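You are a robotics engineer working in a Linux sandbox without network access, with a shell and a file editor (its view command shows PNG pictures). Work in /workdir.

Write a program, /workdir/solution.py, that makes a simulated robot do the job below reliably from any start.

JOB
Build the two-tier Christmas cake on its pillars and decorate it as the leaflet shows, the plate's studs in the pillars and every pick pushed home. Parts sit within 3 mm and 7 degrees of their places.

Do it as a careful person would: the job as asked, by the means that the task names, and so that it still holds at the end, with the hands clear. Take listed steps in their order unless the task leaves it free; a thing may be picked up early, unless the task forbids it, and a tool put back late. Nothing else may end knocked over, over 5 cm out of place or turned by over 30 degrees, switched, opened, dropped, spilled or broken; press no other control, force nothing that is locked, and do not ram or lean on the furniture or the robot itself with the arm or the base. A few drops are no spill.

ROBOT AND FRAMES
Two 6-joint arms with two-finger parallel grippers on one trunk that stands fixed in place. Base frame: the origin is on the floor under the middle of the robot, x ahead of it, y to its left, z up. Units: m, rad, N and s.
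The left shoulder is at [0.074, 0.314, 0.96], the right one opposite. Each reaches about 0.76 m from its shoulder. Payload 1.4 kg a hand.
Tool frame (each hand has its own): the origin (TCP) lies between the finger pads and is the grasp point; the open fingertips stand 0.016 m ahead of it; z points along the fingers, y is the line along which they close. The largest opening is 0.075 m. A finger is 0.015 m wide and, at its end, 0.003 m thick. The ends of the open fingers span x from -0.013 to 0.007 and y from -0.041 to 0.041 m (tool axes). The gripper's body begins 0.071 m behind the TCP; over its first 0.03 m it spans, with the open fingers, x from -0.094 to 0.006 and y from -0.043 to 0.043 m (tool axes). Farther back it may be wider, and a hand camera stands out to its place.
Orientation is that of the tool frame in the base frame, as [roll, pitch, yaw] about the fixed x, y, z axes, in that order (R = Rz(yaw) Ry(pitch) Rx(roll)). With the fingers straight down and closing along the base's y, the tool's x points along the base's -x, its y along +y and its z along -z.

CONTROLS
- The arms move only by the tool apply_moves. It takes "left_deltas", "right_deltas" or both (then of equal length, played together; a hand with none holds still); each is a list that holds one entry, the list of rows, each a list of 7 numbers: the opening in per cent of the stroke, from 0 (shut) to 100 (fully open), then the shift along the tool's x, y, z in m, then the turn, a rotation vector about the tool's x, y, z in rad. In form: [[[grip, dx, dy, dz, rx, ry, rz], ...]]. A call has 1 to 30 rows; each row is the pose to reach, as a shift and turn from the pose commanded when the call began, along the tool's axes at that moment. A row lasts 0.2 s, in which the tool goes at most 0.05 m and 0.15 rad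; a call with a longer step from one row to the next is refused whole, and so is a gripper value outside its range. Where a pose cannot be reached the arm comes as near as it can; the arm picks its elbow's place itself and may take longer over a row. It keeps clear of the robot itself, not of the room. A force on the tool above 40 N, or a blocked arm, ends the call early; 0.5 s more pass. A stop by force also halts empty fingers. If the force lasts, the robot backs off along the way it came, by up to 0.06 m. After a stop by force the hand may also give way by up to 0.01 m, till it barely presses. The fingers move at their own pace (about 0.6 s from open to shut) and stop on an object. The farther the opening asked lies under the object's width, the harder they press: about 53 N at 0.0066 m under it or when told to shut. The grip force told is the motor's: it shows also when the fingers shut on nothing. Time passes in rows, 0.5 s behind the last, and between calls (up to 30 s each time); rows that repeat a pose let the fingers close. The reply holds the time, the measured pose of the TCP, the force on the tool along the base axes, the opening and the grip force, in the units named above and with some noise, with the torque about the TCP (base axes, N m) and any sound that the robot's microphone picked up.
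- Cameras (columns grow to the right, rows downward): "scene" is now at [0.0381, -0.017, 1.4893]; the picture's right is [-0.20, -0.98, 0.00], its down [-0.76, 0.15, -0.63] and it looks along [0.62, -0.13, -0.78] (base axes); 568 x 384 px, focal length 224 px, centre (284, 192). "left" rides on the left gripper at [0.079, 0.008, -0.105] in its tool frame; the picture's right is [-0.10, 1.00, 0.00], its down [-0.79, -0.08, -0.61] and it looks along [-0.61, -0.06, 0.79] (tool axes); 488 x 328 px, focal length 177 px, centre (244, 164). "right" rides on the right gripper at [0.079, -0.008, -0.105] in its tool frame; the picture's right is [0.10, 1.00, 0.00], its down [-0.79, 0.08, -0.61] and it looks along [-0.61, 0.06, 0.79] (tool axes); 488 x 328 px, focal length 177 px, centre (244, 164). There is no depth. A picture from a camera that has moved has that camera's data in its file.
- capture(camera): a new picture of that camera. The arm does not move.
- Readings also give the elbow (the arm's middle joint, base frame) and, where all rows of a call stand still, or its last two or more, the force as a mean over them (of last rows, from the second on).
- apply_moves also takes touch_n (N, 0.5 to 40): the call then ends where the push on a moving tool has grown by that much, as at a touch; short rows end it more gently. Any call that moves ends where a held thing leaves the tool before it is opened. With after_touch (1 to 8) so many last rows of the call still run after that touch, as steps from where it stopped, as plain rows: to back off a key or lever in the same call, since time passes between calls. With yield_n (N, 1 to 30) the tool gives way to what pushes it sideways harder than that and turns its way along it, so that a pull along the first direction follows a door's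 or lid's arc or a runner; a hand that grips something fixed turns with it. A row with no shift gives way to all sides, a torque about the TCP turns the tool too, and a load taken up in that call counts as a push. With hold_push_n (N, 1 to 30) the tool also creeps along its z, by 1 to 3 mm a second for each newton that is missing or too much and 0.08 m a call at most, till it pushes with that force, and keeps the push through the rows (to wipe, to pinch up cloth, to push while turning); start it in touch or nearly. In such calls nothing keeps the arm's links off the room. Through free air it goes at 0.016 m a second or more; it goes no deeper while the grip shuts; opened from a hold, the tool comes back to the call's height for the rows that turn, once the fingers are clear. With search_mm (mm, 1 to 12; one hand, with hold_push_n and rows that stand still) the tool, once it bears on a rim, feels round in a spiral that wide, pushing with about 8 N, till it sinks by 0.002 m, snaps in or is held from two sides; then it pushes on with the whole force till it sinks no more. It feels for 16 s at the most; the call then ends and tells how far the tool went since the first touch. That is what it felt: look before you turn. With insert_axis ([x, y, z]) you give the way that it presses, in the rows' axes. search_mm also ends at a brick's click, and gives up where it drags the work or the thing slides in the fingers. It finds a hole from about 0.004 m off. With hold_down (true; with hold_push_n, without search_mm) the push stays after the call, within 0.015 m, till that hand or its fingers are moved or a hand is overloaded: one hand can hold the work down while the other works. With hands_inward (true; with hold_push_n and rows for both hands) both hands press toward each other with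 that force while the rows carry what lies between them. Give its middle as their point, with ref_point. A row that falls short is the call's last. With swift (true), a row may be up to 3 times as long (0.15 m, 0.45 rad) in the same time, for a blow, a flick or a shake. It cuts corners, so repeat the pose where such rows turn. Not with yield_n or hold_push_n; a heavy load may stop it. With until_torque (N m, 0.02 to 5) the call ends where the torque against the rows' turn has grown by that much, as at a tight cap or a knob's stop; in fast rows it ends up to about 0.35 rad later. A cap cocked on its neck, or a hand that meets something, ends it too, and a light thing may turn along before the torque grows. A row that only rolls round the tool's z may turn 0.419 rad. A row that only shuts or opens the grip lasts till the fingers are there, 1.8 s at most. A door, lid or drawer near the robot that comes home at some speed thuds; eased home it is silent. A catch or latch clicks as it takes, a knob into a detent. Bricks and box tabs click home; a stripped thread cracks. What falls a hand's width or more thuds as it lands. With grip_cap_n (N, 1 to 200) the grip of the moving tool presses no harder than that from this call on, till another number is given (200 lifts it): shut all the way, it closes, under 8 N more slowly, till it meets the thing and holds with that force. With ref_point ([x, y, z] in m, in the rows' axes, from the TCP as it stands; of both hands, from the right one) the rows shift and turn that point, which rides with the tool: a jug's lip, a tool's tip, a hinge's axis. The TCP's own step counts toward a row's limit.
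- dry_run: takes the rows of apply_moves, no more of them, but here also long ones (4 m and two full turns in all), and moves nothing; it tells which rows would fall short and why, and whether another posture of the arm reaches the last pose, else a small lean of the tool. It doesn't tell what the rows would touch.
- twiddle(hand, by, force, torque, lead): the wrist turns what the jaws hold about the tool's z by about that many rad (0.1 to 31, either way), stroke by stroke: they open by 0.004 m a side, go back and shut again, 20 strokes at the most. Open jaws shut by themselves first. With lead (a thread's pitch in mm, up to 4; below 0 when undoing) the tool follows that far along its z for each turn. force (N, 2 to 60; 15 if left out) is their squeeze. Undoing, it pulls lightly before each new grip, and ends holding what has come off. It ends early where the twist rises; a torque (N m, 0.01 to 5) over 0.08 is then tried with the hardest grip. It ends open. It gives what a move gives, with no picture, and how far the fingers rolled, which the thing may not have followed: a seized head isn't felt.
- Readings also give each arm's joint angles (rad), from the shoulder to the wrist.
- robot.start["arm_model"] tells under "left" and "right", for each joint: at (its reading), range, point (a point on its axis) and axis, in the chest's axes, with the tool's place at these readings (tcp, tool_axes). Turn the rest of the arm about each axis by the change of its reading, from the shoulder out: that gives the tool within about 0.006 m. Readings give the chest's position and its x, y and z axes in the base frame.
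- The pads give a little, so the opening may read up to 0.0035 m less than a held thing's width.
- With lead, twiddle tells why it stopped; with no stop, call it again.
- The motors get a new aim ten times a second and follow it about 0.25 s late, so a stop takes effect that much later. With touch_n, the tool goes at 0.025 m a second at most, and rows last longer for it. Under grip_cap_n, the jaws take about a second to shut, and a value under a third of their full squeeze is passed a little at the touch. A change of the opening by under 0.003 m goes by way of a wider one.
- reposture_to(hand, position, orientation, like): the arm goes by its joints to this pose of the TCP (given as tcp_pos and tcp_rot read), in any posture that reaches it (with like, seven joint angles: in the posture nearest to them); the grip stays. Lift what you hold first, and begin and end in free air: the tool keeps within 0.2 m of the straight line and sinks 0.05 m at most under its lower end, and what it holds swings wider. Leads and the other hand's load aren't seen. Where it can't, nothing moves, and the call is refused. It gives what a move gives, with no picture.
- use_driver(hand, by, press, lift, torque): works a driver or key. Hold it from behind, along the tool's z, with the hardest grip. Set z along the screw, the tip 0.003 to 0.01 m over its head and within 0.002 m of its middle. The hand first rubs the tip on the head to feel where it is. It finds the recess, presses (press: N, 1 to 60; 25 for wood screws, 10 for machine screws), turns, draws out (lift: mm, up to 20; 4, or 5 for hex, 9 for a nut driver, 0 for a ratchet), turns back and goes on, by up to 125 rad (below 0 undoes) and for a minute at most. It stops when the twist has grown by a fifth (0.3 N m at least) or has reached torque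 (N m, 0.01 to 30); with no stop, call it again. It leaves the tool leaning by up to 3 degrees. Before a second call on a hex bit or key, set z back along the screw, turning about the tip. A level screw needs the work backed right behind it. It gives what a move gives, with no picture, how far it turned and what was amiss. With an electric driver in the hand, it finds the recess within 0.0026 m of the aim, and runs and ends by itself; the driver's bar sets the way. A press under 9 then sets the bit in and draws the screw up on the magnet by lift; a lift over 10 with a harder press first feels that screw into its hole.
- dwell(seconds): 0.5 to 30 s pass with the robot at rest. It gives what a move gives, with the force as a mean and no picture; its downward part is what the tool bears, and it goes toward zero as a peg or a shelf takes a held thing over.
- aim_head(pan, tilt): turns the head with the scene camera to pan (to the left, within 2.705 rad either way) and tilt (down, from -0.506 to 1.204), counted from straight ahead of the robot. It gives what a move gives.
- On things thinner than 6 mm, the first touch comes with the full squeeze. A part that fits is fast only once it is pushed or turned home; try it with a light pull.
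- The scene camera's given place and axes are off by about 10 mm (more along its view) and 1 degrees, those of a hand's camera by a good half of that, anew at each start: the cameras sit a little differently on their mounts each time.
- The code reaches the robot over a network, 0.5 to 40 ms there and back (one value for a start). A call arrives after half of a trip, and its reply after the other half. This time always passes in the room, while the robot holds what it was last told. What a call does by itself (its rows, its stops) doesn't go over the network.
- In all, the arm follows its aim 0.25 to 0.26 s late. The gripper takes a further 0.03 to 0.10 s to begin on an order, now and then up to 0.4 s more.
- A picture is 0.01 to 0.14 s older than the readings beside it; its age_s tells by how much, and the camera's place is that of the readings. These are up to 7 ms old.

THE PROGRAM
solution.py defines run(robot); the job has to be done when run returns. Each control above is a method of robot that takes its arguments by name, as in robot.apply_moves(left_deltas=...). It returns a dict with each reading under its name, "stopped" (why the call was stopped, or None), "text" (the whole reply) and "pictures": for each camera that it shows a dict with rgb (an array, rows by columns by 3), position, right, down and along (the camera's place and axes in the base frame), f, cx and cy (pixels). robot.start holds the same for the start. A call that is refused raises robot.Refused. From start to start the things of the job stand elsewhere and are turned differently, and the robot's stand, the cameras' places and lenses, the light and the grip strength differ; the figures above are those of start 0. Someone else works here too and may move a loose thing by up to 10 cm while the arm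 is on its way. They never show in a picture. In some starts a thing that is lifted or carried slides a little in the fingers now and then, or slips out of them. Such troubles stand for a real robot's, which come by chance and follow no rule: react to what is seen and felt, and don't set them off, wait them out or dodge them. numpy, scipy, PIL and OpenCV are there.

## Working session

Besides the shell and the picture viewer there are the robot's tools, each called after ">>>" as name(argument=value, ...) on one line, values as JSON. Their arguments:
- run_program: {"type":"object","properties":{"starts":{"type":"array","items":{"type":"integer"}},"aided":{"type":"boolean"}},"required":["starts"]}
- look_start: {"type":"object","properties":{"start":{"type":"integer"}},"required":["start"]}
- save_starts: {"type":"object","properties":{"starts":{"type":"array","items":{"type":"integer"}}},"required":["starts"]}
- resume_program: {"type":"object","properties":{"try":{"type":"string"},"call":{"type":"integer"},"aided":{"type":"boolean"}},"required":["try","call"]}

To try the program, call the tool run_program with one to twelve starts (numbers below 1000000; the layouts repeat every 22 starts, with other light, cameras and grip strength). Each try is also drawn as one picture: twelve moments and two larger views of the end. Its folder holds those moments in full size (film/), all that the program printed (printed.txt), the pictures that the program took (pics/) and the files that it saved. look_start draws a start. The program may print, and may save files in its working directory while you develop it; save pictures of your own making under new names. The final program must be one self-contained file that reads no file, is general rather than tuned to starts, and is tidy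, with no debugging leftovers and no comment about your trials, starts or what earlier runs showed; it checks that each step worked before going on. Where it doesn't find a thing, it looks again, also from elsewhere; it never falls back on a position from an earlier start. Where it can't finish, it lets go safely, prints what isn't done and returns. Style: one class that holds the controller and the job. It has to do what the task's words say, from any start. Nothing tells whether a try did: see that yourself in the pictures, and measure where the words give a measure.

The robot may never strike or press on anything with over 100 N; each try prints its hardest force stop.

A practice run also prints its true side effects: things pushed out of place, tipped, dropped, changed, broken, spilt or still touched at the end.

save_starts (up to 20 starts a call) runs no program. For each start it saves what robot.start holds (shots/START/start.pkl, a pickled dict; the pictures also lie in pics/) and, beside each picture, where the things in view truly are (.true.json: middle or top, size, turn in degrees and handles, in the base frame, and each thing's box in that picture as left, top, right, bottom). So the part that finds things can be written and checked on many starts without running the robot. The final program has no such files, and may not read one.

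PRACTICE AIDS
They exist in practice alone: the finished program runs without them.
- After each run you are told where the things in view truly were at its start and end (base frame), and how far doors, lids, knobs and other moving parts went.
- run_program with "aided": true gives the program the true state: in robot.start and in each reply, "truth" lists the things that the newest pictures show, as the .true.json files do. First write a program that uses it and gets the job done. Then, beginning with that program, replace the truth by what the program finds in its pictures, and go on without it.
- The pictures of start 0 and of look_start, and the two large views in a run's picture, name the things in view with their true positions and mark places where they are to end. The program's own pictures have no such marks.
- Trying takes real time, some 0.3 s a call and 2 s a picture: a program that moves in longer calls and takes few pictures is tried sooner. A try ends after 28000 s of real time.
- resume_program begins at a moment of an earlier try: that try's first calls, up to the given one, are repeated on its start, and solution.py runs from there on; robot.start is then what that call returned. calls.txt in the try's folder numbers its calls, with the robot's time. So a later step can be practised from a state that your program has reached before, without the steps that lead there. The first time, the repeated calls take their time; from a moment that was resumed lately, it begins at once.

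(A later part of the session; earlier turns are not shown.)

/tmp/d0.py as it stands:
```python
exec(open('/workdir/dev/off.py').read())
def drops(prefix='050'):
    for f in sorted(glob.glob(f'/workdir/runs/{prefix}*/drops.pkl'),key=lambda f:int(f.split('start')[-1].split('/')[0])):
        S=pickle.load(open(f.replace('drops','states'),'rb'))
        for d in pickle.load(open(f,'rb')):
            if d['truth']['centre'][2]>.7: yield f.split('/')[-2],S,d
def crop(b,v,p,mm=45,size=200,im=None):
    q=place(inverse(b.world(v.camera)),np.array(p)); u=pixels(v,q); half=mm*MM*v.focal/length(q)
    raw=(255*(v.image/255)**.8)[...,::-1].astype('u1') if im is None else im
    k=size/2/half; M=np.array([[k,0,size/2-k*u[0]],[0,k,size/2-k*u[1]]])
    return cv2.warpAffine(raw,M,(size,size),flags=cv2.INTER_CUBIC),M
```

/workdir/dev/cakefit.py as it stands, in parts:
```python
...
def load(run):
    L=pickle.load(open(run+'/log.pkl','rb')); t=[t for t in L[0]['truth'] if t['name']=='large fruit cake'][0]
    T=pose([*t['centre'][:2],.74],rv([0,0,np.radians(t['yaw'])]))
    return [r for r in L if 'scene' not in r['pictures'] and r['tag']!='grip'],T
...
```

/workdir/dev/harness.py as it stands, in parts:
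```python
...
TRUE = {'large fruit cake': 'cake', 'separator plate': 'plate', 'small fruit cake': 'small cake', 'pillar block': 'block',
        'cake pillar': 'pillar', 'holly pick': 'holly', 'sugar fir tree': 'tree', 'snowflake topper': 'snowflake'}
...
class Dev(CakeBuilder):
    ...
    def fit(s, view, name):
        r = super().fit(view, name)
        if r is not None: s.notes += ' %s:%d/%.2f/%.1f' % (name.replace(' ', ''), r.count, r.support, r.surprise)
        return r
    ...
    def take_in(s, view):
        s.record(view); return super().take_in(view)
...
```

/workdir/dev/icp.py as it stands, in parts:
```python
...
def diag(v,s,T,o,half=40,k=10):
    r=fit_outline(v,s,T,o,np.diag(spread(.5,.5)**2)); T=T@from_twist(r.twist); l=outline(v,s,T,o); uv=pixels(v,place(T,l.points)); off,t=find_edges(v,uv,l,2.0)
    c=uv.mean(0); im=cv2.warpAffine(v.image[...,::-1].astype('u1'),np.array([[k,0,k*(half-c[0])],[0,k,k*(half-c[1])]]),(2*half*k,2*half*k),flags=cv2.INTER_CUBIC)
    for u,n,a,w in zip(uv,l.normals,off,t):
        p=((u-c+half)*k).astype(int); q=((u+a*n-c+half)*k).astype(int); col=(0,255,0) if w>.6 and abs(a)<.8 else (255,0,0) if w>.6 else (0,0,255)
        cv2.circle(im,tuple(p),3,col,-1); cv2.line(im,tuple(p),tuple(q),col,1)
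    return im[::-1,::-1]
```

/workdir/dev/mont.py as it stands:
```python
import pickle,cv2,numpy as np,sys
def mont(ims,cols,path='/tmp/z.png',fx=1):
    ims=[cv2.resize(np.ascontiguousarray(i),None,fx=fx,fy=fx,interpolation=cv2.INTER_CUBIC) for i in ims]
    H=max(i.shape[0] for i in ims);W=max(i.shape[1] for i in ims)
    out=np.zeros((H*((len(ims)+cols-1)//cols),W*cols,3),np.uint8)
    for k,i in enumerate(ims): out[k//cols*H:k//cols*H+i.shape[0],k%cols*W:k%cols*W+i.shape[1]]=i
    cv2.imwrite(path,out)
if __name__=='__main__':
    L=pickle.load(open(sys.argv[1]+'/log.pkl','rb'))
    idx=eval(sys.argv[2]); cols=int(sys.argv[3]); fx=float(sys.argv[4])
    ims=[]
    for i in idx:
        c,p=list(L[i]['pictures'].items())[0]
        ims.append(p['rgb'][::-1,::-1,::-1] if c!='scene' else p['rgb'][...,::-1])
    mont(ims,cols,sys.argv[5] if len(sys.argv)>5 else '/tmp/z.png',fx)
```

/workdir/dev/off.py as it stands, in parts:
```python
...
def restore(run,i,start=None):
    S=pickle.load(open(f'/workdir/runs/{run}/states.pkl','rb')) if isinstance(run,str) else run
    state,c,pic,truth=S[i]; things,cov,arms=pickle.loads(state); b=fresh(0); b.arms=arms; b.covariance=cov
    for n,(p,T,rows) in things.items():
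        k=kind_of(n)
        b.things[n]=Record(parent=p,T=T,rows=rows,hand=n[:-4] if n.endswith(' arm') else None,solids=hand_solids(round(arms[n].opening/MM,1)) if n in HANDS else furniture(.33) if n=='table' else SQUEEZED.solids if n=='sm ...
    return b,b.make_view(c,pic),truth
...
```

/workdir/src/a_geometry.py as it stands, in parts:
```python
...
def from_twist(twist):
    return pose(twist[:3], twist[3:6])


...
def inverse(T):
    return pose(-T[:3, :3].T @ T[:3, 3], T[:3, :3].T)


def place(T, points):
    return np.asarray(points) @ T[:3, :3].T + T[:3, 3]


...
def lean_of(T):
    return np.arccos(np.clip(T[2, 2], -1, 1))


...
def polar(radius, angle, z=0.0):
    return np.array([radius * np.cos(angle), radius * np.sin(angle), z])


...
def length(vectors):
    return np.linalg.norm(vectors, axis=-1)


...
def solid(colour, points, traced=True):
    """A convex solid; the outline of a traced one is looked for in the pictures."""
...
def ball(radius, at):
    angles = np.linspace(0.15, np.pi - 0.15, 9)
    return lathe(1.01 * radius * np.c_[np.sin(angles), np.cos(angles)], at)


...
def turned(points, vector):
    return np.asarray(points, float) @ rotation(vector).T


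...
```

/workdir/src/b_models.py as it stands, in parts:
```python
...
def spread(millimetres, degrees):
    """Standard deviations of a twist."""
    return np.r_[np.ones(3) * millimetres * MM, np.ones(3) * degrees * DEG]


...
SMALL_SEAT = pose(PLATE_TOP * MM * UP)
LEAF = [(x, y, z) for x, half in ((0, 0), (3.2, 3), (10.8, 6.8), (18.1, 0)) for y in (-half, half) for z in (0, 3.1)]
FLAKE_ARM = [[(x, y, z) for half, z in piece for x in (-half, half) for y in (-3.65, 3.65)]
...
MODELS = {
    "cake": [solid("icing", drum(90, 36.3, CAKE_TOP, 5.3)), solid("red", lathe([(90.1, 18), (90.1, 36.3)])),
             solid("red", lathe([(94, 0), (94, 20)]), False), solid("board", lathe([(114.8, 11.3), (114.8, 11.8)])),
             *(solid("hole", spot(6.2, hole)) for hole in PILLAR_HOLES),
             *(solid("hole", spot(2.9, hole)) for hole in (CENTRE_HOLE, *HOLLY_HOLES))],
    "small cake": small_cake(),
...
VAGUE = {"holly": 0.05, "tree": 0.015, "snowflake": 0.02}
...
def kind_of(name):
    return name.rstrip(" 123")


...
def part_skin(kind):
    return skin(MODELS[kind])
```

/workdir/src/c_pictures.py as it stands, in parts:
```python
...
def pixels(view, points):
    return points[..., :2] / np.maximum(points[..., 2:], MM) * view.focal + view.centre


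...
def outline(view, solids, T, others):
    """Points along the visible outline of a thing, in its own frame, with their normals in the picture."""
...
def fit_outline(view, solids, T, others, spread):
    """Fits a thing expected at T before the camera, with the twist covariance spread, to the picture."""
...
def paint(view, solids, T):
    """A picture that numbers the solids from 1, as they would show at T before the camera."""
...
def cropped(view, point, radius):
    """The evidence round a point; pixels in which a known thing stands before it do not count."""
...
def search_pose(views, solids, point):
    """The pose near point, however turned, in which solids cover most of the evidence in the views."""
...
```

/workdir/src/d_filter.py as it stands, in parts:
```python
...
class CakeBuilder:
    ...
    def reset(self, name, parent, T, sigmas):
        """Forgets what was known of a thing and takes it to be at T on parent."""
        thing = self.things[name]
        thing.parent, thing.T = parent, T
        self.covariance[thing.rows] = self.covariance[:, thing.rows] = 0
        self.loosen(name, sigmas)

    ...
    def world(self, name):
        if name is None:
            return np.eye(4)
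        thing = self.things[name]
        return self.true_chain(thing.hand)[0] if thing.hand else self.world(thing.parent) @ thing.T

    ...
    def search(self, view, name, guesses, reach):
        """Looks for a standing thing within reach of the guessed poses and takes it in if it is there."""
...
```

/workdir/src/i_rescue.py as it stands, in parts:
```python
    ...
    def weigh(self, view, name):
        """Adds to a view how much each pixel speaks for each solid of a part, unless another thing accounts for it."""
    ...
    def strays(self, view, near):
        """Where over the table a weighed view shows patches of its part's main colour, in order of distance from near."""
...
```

```bash
cd /workdir && cat > /tmp/d5.py <<'EOF'
exec(open('/tmp/d0.py').read())
for run,d,T in pickle.load(open('/tmp/found_holly.pkl','rb')):
    if 100<d['truth']['tilt']<130:
        b,v,t=restore(run,d['states'][1]); n=d['name']; b.reset(n,None,T,spread(1,1))
        tips=np.array([polar(18.1,a*DEG,1.5) for a in (90,210,330)])*MM; ber=np.array([polar(5,a*DEG,8.6) for a in (30,150,270)])*MM
        print(run,n,d['truth']['tilt'],'lean %.0f'%(lean_of(T)/DEG),'tips z',place(T,tips)[:,2]*1e3,'berries',place(T,ber)[:,2]*1e3,'gap %.1f'%(1e3*b.gap(place(T,part_skin('holly')),[n])))
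EOF
python3 /tmp/d5.py; for s in 2 5 9 10; do echo "--- $s"; grep "stray\|tried\|cannot be found" runs/063_start$s/log.txt | sed 's/array//g; s/| est/|/' | cut -c1-150 | head -9; done
```

```text
050_start1 holly 3 129 lean 177 tips z [788.3 789.7 789.9] berries [782.1 782.0 782.5] gap 0.6
050_start3 holly 3 117 lean 114 tips z [857.3 830.1 836.2] berries [841.4 839.7 833.8] gap 1.3
050_start4 holly 1 117 lean 119 tips z [786.1 780.6 806.7] berries [790.6 783.4 789.1] gap 1.9
050_start5 holly 2 107 lean 107 tips z [780.0 807.1 782.7] berries [783.1 789.8 790.6] gap 1.4
050_start8 holly 2 107 lean 106 tips z [746.5 744.2 771.4] berries [754.8 747.3 754.1] gap 2.0
050_start9 holly 2 107 lean 103 tips z [743.8 745.9 771.3] berries [754.2 747.2 754.8] gap 2.0
--- 2
#21 c60 stray [427.9 197.5 749.8] [([426.4, 192.0, 748.6])]
#22 c62 == tried holly 3 True true [0.407, 0.209, 0.757] tilt 180 yaw -157.0 | 0.4248 0.1918 0.7594 lean 176.4 yaw -40
#32 c93 == tried holly 3 False true [0.408, 0.208, 0.757] tilt 180 yaw -157.0 | 0.4710 0.2144 0.7732 lean 0.1 yaw -113
#34 c96 stray [428.6 192.7 749.7] [([427.6, 189.6, 748.7])]
#35 c98 == tried holly 3 True true [0.408, 0.208, 0.757] tilt 180 yaw -157.0 | 0.4301 0.1916 0.7593 lean 176.6 yaw 78
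#45 c130 == tried holly 3 False true [0.407, 0.208, 0.757] tilt 180 yaw -156.0 | 0.4715 0.2137 0.7732 lean 0.1 yaw -113
#47 c133 stray [429.3 193.4 750.2] [([427.4, 189.7, 748.7])]
#48 c135 == tried holly 3 False true [0.407, 0.208, 0.757] tilt 180 yaw -156.0 | 0.4296 0.1924 0.7587 lean 175.7 yaw 84
#58 c152 == TROUBLE the holly 3 cannot be found 323.8
--- 5
#17 c51 stray [517.4 143.3 749.8] [([519.2, 142.8, 748.9]), ([530.0, 151.8, 749.0])]
#18 c53 == tried holly 3 True true [0.509, 0.156, 0.757] tilt 180 yaw -117.0 | 0.5145 0.1528 0.7595 lean 175.8 yaw -114
#29 c87 stray [516.9 151.2 749.8] [([520.3, 148.5, 749.9])]
#30 c89 == tried holly 3 False true [0.51, 0.155, 0.757] tilt 180 yaw -119.0 | 0.5203 0.1456 0.7573 lean 164.3 yaw 10
#40 c106 == TROUBLE the holly 3 cannot be found 267.2
#43 c113 stray [517.0 150.8 750.0] [([519.2, 148.0, 750.0])]
#44 c116 == tried holly 3 False true [0.51, 0.155, 0.757] tilt 180 yaw -119.0 | 0.5190 0.1457 0.7572 lean 167.8 yaw 4
#54 c133 == TROUBLE the holly 3 cannot be found 337.1
#57 c140 stray [516.8 150.0 749.7] [([519.5, 147.5, 749.9])]
--- 9
#17 c51 stray [574.2 87.0 749.1] [([569.5, 81.0, 750.6])]
#18 c53 == tried holly 1 True true [0.555, 0.091, 0.755] tilt 136 yaw -73.0 | 0.5631 0.0800 0.7543 lean 134.8 yaw -74
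#32 c92 stray [560.0 72.6 749.5] [([561.1, 71.5, 749.3]), ([576.6, 57.2, 748.6])]
#33 c94 == tried holly 1 True true [0.555, 0.075, 0.749] tilt 103 yaw -63.0 | 0.5635 0.0644 0.7497 lean 99.5 yaw -51
#45 c131 stray [566.0 68.0 749.0] [([566.3, 67.8, 748.6])]
#46 c133 == tried holly 1 False true [0.552, 0.078, 0.749] tilt 109 yaw -61.0 | 0.5595 0.0666 0.7507 lean 100.1 yaw -48
#54 c147 stray [578.6 49.8 744.9] [([566.1, 67.5, 749.6])]
#55 c149 == tried holly 1 False true [0.552, 0.078, 0.749] tilt 109 yaw -61.0 | 0.5670 0.0629 0.7491 lean 102.4 yaw -4
#57 c153 == TROUBLE the holly 1 cannot be found 362.3
--- 10
#19 c55 stray [566.0 151.0 749.1] [([566.0, 147.8, 747.9])]
#20 c58 == tried holly 1 True true [0.57, 0.139, 0.757] tilt 180 yaw 47.0 | 0.5619 0.1547 0.7591 lean 177.0 yaw 168
#31 c92 stray [562.5 152.9 749.2] [([565.5, 148.6, 747.6])]
#32 c95 == tried holly 1 True true [0.57, 0.137, 0.757] tilt 180 yaw 47.0 | 0.5585 0.1515 0.7585 lean 178.6 yaw -71
#43 c129 stray [561.4 153.8 748.8] [([565.0, 147.9, 747.6])]
#44 c132 == tried holly 1 None true [0.571, 0.136, 0.757] tilt 180 yaw 47.0 | 0.5639 0.1489 0.7571 lean 176.2 yaw 50
#54 c152 == TROUBLE the holly 1 cannot be found 357.3
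#57 c159 stray [561.4 151.8 748.8] [([564.2, 149.0, 747.6])]
#58 c162 == tried holly 1 None true [0.571, 0.136, 0.757] tilt 180 yaw 47.0 | 0.5626 0.1546 0.7571 lean 173.8 yaw 160
```

```bash
cd /workdir && cat > /tmp/v2.py <<'EOF'
exec(open('/workdir/dev/off.py').read())
ims=[]
for run,i,name in eval(sys.argv[1]):
    S=pickle.load(open(f'/workdir/runs/{run}/states.pkl','rb')); views=[]
    for j in (i-1,i):
        b,v,t=restore(S,j); b.table_edge=.35; b.things[name].solids=(); b.take_in(v); views.append(b.weigh(v,name))
    tr=min([x for x in t if TRUE.get(x['name'])==kind_of(name) and x['tilt']>10],key=lambda x:length(np.array(x['centre'])-b.world(name)[:3,3]))
    p=b.strays(views[0],np.array(tr['centre']))[0]; T=search_pose(views,MODELS[kind_of(name)],p)
    b.things[name].solids=MODELS[kind_of(name)]; b.reset(name,None,T,spread(2,6)); r=b.fit(v,name)
    cover=[]
    for w in views:
        c=cropped(w,p,0.05); m=paint(c,MODELS[kind_of(name)],c.from_world@T); e=np.take_along_axis(c.evidence,m[None],0)[0]; cover.append('%d/%.2f'%((e!=0).sum(),(e[e!=0]+0.35).mean()))
    print(run,i,tr['tilt'],'lean %.0f'%(lean_of(T)/DEG),r and '%d/%.2f'%(r.count,r.support),cover)
    for w in views:
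        u=pixels(w,place(w.from_world,T[:3,3])); im=cv2.resize((255*(w.image/255)**.7)[...,::-1].astype('u1'),None,fx=8,fy=8,interpolation=cv2.INTER_CUBIC)
        l=outline(w,MODELS[kind_of(name)],w.from_world@T,[])
        for q in pixels(w,place(w.from_world@T,l.points)): cv2.circle(im,tuple(((q+.5)*8).astype(int)),2,(255,0,0),-1)
        ims.append(cv2.getRectSubPix(im,(360,360),tuple(map(float,u*8))))
mont(ims,4)
EOF
python3 /tmp/v2.py "[('063_start2',48,'holly 3'),('063_start5',30,'holly 3'),('063_start9',46,'holly 1'),('063_start10',44,'holly 1')]"
```

```text
063_start2 48 180 lean 176 66/0.51 ['538/0.67', '635/0.68']
063_start5 30 180 lean 164 61/0.42 ['328/0.62', '551/0.66']
063_start9 46 109 lean 100 51/0.53 ['322/0.64', '544/0.55']
063_start10 44 180 lean 176 59/0.50 ['380/0.65', '445/0.64']
```

View /tmp/z.png

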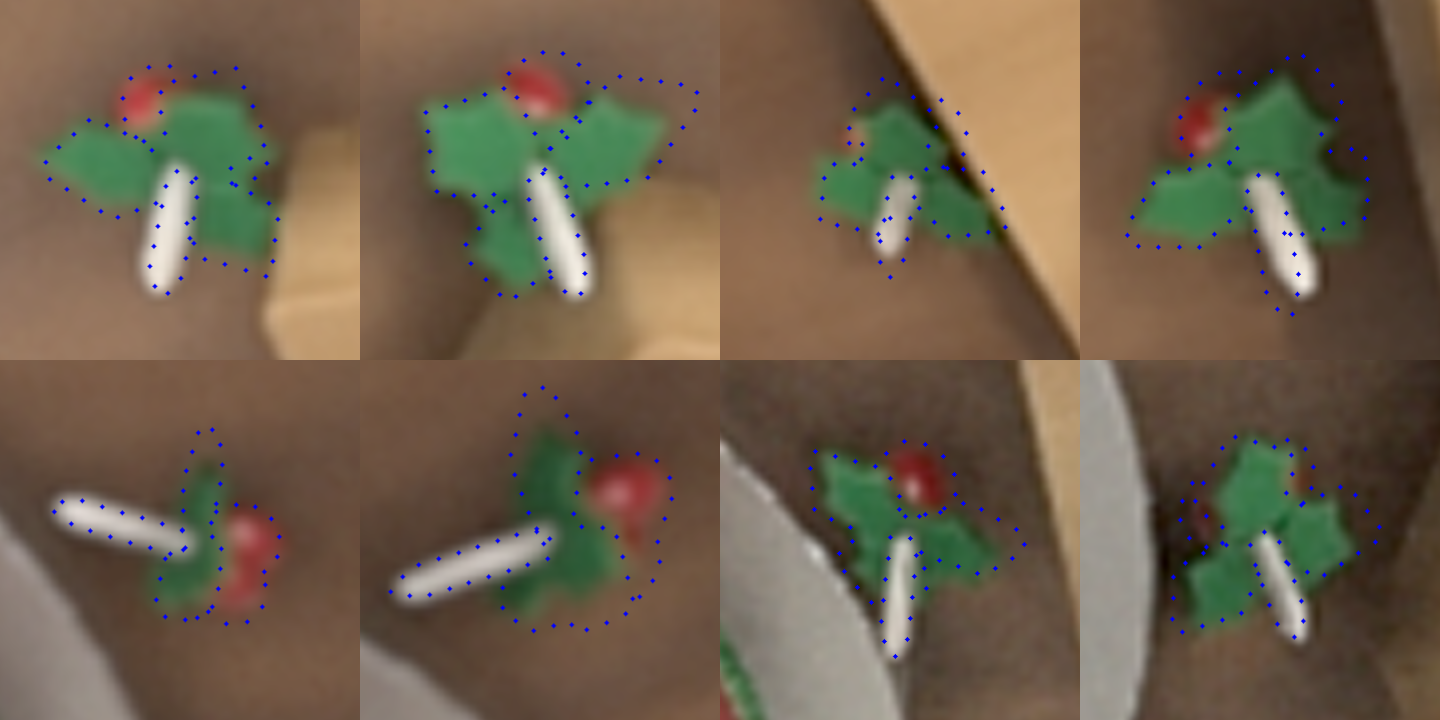

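```bash
cd /workdir && cat > /tmp/h1.py <<'EOF'
exec(open('/workdir/dev/off.py').read())
import re
data=[]
for run in ['063_start2','063_start4','063_start5','063_start6','063_start7','063_start8','063_start9','063_start10','057_start4','057_start6']:
    S=pickle.load(open(f'/workdir/runs/{run}/states.pkl','rb')); L=open(f'/workdir/runs/{run}/log.txt').read()
    name=re.search(r'DROP (holly \d)',L).group(1); p=int(re.search(r'#(\d+) c\d+ == pick up',L).group(1))
    idx=[(p+k,'fallen') for k in (1,2,3)]+[(k,'normal') for k in (5,8,13)]
    m=re.search(r'#(\d+) c\d+ == holly \d \[',L)
    if m: idx+=[(int(m.group(1))-k,'cake') for k in (1,2,3,4,7)]
    for i,tag in idx:
        b,v,t=restore(S,i); b.take_in(v); C=inverse(b.world(v.camera))
        others=[(x.solids,C@b.world(o)) for o,x in b.things.items() if o!=name and x.solids]
        r=b.fit(v,name)
        if r and r.support>.3 and r.count>20:
            T=C@b.world(name)@from_twist(r.twist); others=[(s,X) for s,X in others if min(length(place(X,y.middle))-y.radius for y in s)<length(T[:3,3])]
            v.image=v.image.astype('f4'); data.append((tag,v,T,others))
pickle.dump(data,open('/tmp/hollyviews.pkl','wb')); print(len(data))
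EOF
cat > /tmp/h2.py <<'EOF'
exec(open('/workdir/dev/off.py').read())
data=pickle.load(open('/tmp/hollyviews.pkl','rb'))
def model(p):
    leaf=[(x,y,z) for x,half in ((0,0),(3.2,p['h0']),(p['r1'],p['h1']),(p['tip'],0)) for y in (-half,half) for z in (p['z0'],p['z1'])]
    return [PICK_PIN,*(solid('red',ball(p['br'],polar(p['bd'],a+30*DEG,p['bz']))) for a in THIRDS),*(solid('green',turned(leaf,(a-30*DEG)*UP)) for a in THIRDS)]
cov=np.diag(spread(.8,2)**2)
def score(p):
    M=model(p); out={}
    for tag,v,T,others in data:
        r=fit_outline(v,M,T,others,cov); out.setdefault(tag,[]).append(r.support if r else .3)
    return {k:np.mean(x) for k,x in out.items()}
p=dict(h0=3,r1=10.8,h1=6.8,tip=18.1,z0=0,z1=3.1,br=5.4,bd=5,bz=8.6); t0=time.time()
show=lambda s:{k:round(float(x),3) for k,x in s.items()}
best=score(p); print(show(best),time.time()-t0,flush=True)
for rnd in range(2):
    for k,d in (('tip',-1),('h1',-.6),('br',-.3),('r1',-.8),('z1',-.7),('bz',-.5),('bd',.3),('h0',-.8),('z0',.5)):
        for sg in (1,-1):
            ok=False
            while time.time()-t0<530:
                q=dict(p); q[k]=round(q[k]+sg*d,2); s=score(q)
                if sum(s.values())>sum(best.values())+.004: p,best,ok=q,s,True
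                else: break
            if ok: break
    print(p,show(best),flush=True)
EOF
timeout 280 python3 /tmp/h1.py; grep -h -A8 '"holly pick"' shots/1/pics/000_scene.true.json | head -0; python3 -c "
import json;print([t for t in json.load(open('/workdir/shots/1/pics/000_scene.true.json'))['things'] if 'holly' in t['name']][0])"
```

```text
75
{'name': 'holly pick', 'centre': [0.429, 0.293, 0.773], 'size': [0.033, 0.032, 0.034], 'yaw': -77.0, 'tilt': 0, 'foot_top_z': [0.756, 0.79], 'box': [180, 239, 189, 248]}
```

```bash
cd /workdir && timeout 575 python3 /tmp/h2.py
```

```text
{'fallen': 0.767, 'normal': 0.805, 'cake': 0.765} 0.6285839080810547
{'h0': 5.4, 'r1': 10.8, 'h1': 7.4, 'tip': 18.1, 'z0': 0.5, 'z1': 3.1, 'br': 5.4, 'bd': 5, 'bz': 8.6} {'fallen': 0.827, 'normal': 0.848, 'cake': 0.793}
{'h0': 5.4, 'r1': 10.8, 'h1': 7.4, 'tip': 18.1, 'z0': 0.5, 'z1': 3.1, 'br': 5.4, 'bd': 5.3, 'bz': 8.6} {'fallen': 0.833, 'normal': 0.85, 'cake': 0.792}
```

```bash
cd /workdir && sed -i 's/for x, half in ((0, 0), (3.2, 3), (10.8, 6.8), (18.1, 0)) for y in (-half, half) for z in (0, 3.1)/for x, half in ((0, 0), (3.2, 5.2), (10.8, 7.3), (18.1, 0)) for y in (-half, half) for z in (0.4, 3.1)/' src/b_models.py && cat > /tmp/h3.py <<'EOF'
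exec(open('/workdir/dev/off.py').read())
import re
cases=[]
for run in sorted(glob.glob('/workdir/runs/0[56][37]_start*')):
    run=run.split('/')[-1]
    if run[:3] not in('057','063'): continue
    L=open(f'/workdir/runs/{run}/log.txt').read().splitlines(); S=None; seen=[]
    for a,c in zip(L,L[1:]):
        m=re.match(r'#(\d+) c\d+ == tried (holly \d|tree) (\w+)',c)
        if m and ' stray ' in a and 'array' in a:
            p=np.array(re.search(r'array\(\[(.*?)\]',a).group(1).split(','),float)*MM
            if p[2]>1 or sum(length(p-q)<.01 for q in seen)>1: continue
            seen.append(p); S=S or pickle.load(open(f'/workdir/runs/{run}/states.pkl','rb')); i=int(m.group(1)); name=m.group(2); views=[]
            for j in (i-1,i):
                b,v,t=restore(S,j); b.table_edge=.35; b.things[name].solids=(); b.take_in(v); views.append(b.weigh(v,name))
            tr=[x for x in t if TRUE.get(x['name'])==kind_of(name) and x['tilt']>10 and length(np.array(x['centre'])-p)<.045]
            T=search_pose(views,MODELS[kind_of(name)],p); b.things[name].solids=MODELS[kind_of(name)]
            C=inverse(b.world(v.camera)); others=[(x.solids,C@b.world(o)) for o,x in b.things.items() if o!=name and x.solids]
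            cover=[]
            for w in views:
                c=cropped(w,p,0.06); mm=paint(c,MODELS[kind_of(name)],c.from_world@T); e=np.take_along_axis(c.evidence,mm[None],0)[0]; cover.append(round(float((e[e!=0]+0.35).mean()),2) if (e!=0).any() else 0)
            cases.append((run,i,name,tr[0]['tilt'] if tr else None,Record(image=v.image,focal=v.focal,centre=v.centre,camera=v.camera),C,T,others,cover))
pickle.dump(cases,open('/tmp/cases.pkl','wb'))
EOF
cat > /tmp/h4.py <<'EOF'
exec(open('/workdir/dev/off.py').read())
for run,i,name,tilt,v,C,T,others,cover in pickle.load(open('/tmp/cases.pkl','rb')):
    out=''
    for sg,n in (((2,6),1),((2,6),3),((3,8),3)):
        X=T
        for k in range(n):
            sight=inverse(C@X)[:3,3]; f=VAGUE[kind_of(name)]
            cov=np.diag(spread(*sg)**2)+f**2*np.block([[np.outer(sight,sight),np.zeros((3,3))],[np.zeros((3,3)),np.eye(3)]])
            r=fit_outline(v,MODELS[kind_of(name)],C@X,others,cov)
            if not r: break
            X=X@from_twist(r.twist)
        out+=' | %s l%.0f d%.0f'%('%.2f'%r.support if r else 'none',lean_of(X)/DEG,length((X-T)[:3,3])*1e3)
    print(run[2:],i,name[:5],v.camera[:1],tilt,'l%.0f'%(lean_of(T)/DEG),cover,out)
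EOF
timeout 560 python3 /tmp/h3.py; python3 /tmp/h4.py
```

```text
7_start1 26 holly l None l62 [0.14, 0.1]  | none l62 d0 | none l62 d0 | none l62 d0
7_start1 31 holly r None l53 [0.12, 0.03]  | none l53 d0 | none l53 d0 | none l53 d0
7_start1 47 holly l None l61 [0.14, 0.11]  | none l61 d0 | none l61 d0 | none l61 d0
7_start1 53 holly l None l53 [0.2, 0.17]  | 0.83 l54 d9 | 0.75 l53 d7 | 0.71 l50 d14
7_start1 55 holly l 59 l56 [0.78, 0.65]  | 0.93 l59 d2 | 0.98 l60 d3 | 0.97 l60 d3
7_start1 89 tree l 102 l104 [0.9, 0.93]  | 0.94 l104 d3 | 0.99 l104 d5 | 0.99 l104 d5
7_start2 18 holly l 180 l178 [0.82, 0.8]  | 0.82 l178 d2 | 0.80 l177 d3 | 0.80 l177 d2
7_start2 68 tree l 102 l103 [0.97, 0.98]  | 1.00 l99 d1 | 0.97 l98 d2 | 0.97 l98 d2
7_start3 30 holly r None l53 [0.14, 0.0]  | none l53 d0 | none l53 d0 | none l53 d0
7_start3 42 holly r None l143 [0, 0]  | none l143 d0 | none l143 d0 | none l143 d0
7_start3 48 holly r None l48 [0.19, 0.11]  | none l48 d0 | none l48 d0 | none l48 d0
7_start3 54 holly r None l52 [0.11, 0.16]  | 0.52 l43 d23 | 0.61 l47 d48 | 0.59 l47 d48
7_start3 60 holly r None l55 [0.18, 0.14]  | none l55 d0 | none l55 d0 | none l55 d0
7_start3 66 holly r None l49 [0.09, 0.18]  | none l49 d0 | none l49 d0 | none l49 d0
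7_start3 76 tree l 102 l102 [0.87, 0.9]  | 0.96 l103 d2 | 0.95 l103 d3 | 0.95 l103 d3
7_start4 21 holly l 130 l131 [0.75, 0.74]  | 0.77 l128 d2 | 0.78 l128 d2 | 0.80 l127 d1
7_start4 37 holly l None l57 [0.18, 0.15]  | 0.67 l55 d12 | 0.64 l54 d21 | 0.61 l54 d17
7_start4 43 holly l None l56 [0.22, 0.2]  | none l56 d0 | none l56 d0 | none l56 d0
7_start4 71 tree l 104 l104 [0.94, 0.93]  | 0.96 l104 d2 | 0.95 l104 d3 | 0.95 l104 d3
7_start5 19 holly l 136 l133 [0.79, 0.84]  | 0.91 l135 d3 | 0.92 l135 d3 | 0.92 l135 d3
7_start5 32 holly l 102 l103 [0.69, 0.86]  | 0.92 l102 d1 | 0.91 l102 d1 | 0.88 l102 d1
7_start5 51 holly l 102 l102 [0.64, 0.73]  | 0.81 l101 d8 | 0.89 l99 d16 | 0.86 l99 d13
7_start5 93 tree s None l129 [0.72, 0.72]  | none l129 d0 | none l129 d0 | none l129 d0
7_start5 106 tree s None l117 [0.74, 0.73]  | none l117 d0 | none l117 d0 | none l117 d0
7_start5 115 tree r None l38 [0, 0]  | none l38 d0 | none l38 d0 | none l38 d0
7_start5 124 tree l None l69 [0, 0]  | none l69 d0 | none l69 d0 | none l69 d0
7_start5 144 tree r None l50 [0, 0]  | none l50 d0 | none l50 d0 | none l50 d0
7_start6 20 holly l 136 l134 [0.82, 0.79]  | 0.99 l136 d4 | 0.99 l136 d5 | 0.99 l136 d5
7_start6 33 holly l 136 l129 [0.62, 0.59]  | 0.67 l135 d6 | none l138 d18 | 0.82 l136 d28
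7_start6 46 holly l 101 l102 [0.47, 0.58]  | 0.82 l106 d11 | 1.00 l109 d20 | 0.90 l106 d17
7_start6 59 holly l 101 l102 [0.46, 0.49]  | none l102 d0 | none l102 d0 | none l102 d0
7_start6 63 holly r None l44 [0.23, 0.17]  | none l44 d0 | none l44 d0 | none l44 d0
7_start6 69 holly r None l57 [0.21, 0.19]  | none l57 d0 | none l57 d0 | none l57 d0
7_start6 75 holly r None l55 [0.17, 0.16]  | none l55 d0 | none l55 d0 | none l55 d0
7_start6 85 tree l 115 l113 [0.68, 0.97]  | 0.93 l112 d3 | 0.91 l111 d5 | 0.89 l111 d5
7_start6 89 tree l 115 l112 [0.68, 0.98]  | 0.86 l112 d7 | 0.86 l111 d10 | 0.84 l111 d9
3_start10 20 holly l 180 l177 [0.84, 0.84]  | 0.77 l179 d2 | 0.75 l179 d2 | 0.77 l179 d2
3_start10 32 holly l 180 l176 [0.71, 0.73]  | 0.71 l176 d11 | none l178 d21 | none l176 d13
3_start10 96 tree l None l75 [0.71, 0.87]  | 0.40 l68 d5 | 0.36 l68 d6 | 0.36 l68 d6
3_start10 100 tree l None l66 [0.76, 0.9]  | 0.54 l56 d5 | 0.59 l56 d8 | 0.61 l54 d4
3_start2 22 holly l 180 l175 [0.8, 0.88]  | 0.80 l177 d2 | 0.80 l177 d2 | 0.80 l177 d2
3_start2 35 holly l 180 l177 [0.7, 0.73]  | 0.64 l176 d21 | none l176 d21 | none l176 d17
3_start2 125 tree l 102 l102 [0.55, 0.89]  | 0.90 l104 d1 | 0.93 l104 d3 | 0.93 l104 d3
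3_start4 22 holly r 180 l173 [0.8, 0.79]  | 0.92 l175 d4 | 0.92 l174 d4 | 0.84 l174 d3
3_start4 68 tree l 102 l104 [0.91, 0.92]  | 0.96 l103 d1 | 0.93 l104 d2 | 0.94 l104 d1
3_start5 18 holly l 180 l176 [0.64, 0.85]  | 0.72 l178 d3 | 0.72 l178 d3 | 0.71 l178 d4
3_start5 30 holly l 180 l169 [0.62, 0.65]  | 0.52 l167 d18 | 1.00 l166 d26 | none l172 d19
3_start5 107 tree r 102 l101 [0.92, 0.91]  | 1.00 l103 d5 | 1.00 l103 d7 | 1.00 l103 d7
3_start6 23 holly l 180 l177 [0.78, 0.83]  | 0.95 l179 d4 | 0.91 l180 d4 | 0.91 l180 d4
3_start6 71 tree l 102 l102 [0.95, 0.94]  | 0.94 l98 d1 | 0.94 l98 d2 | 0.96 l98 d2
3_start6 75 tree l 102 l102 [0.95, 0.95]  | 0.90 l98 d0 | 0.85 l98 d1 | 0.92 l99 d1
3_start7 18 holly l 136 l134 [0.71, 0.74]  | 0.80 l136 d1 | 0.80 l136 d1 | 0.80 l136 d1
3_start7 65 tree l 102 l103 [0.92, 0.92]  | 0.91 l102 d2 | 0.92 l103 d3 | 0.93 l103 d4
3_start8 18 holly l 136 l133 [0.82, 0.83]  | 0.91 l135 d3 | 0.95 l135 d2 | 0.95 l135 d2
3_start8 35 holly l 135 l128 [0.58, 0.63]  | 0.76 l132 d13 | none l135 d24 | none l125 d13
3_start8 117 tree l 102 l103 [0.93, 0.92]  | 0.96 l103 d2 | 0.96 l103 d4 | 0.95 l103 d4
3_start9 18 holly l 136 l136 [0.84, 0.79]  | 0.76 l136 d11 | 0.76 l136 d12 | 0.76 l136 d12
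3_start9 33 holly l 103 l95 [0.71, 0.65]  | 0.59 l93 d9 | none l93 d13 | 0.50 l88 d24
3_start9 46 holly l 109 l101 [0.64, 0.56]  | 0.56 l102 d6 | 0.56 l102 d9 | 0.56 l102 d12
3_start9 98 holly l 102 l99 [0.66, 0.53]  | 0.29 l95 d12 | 0.54 l91 d16 | 0.57 l94 d15
3_start9 131 tree r 102 l100 [0.9, 0.89]  | 1.00 l103 d4 | 1.00 l103 d5 | 1.00 l103 d5
```

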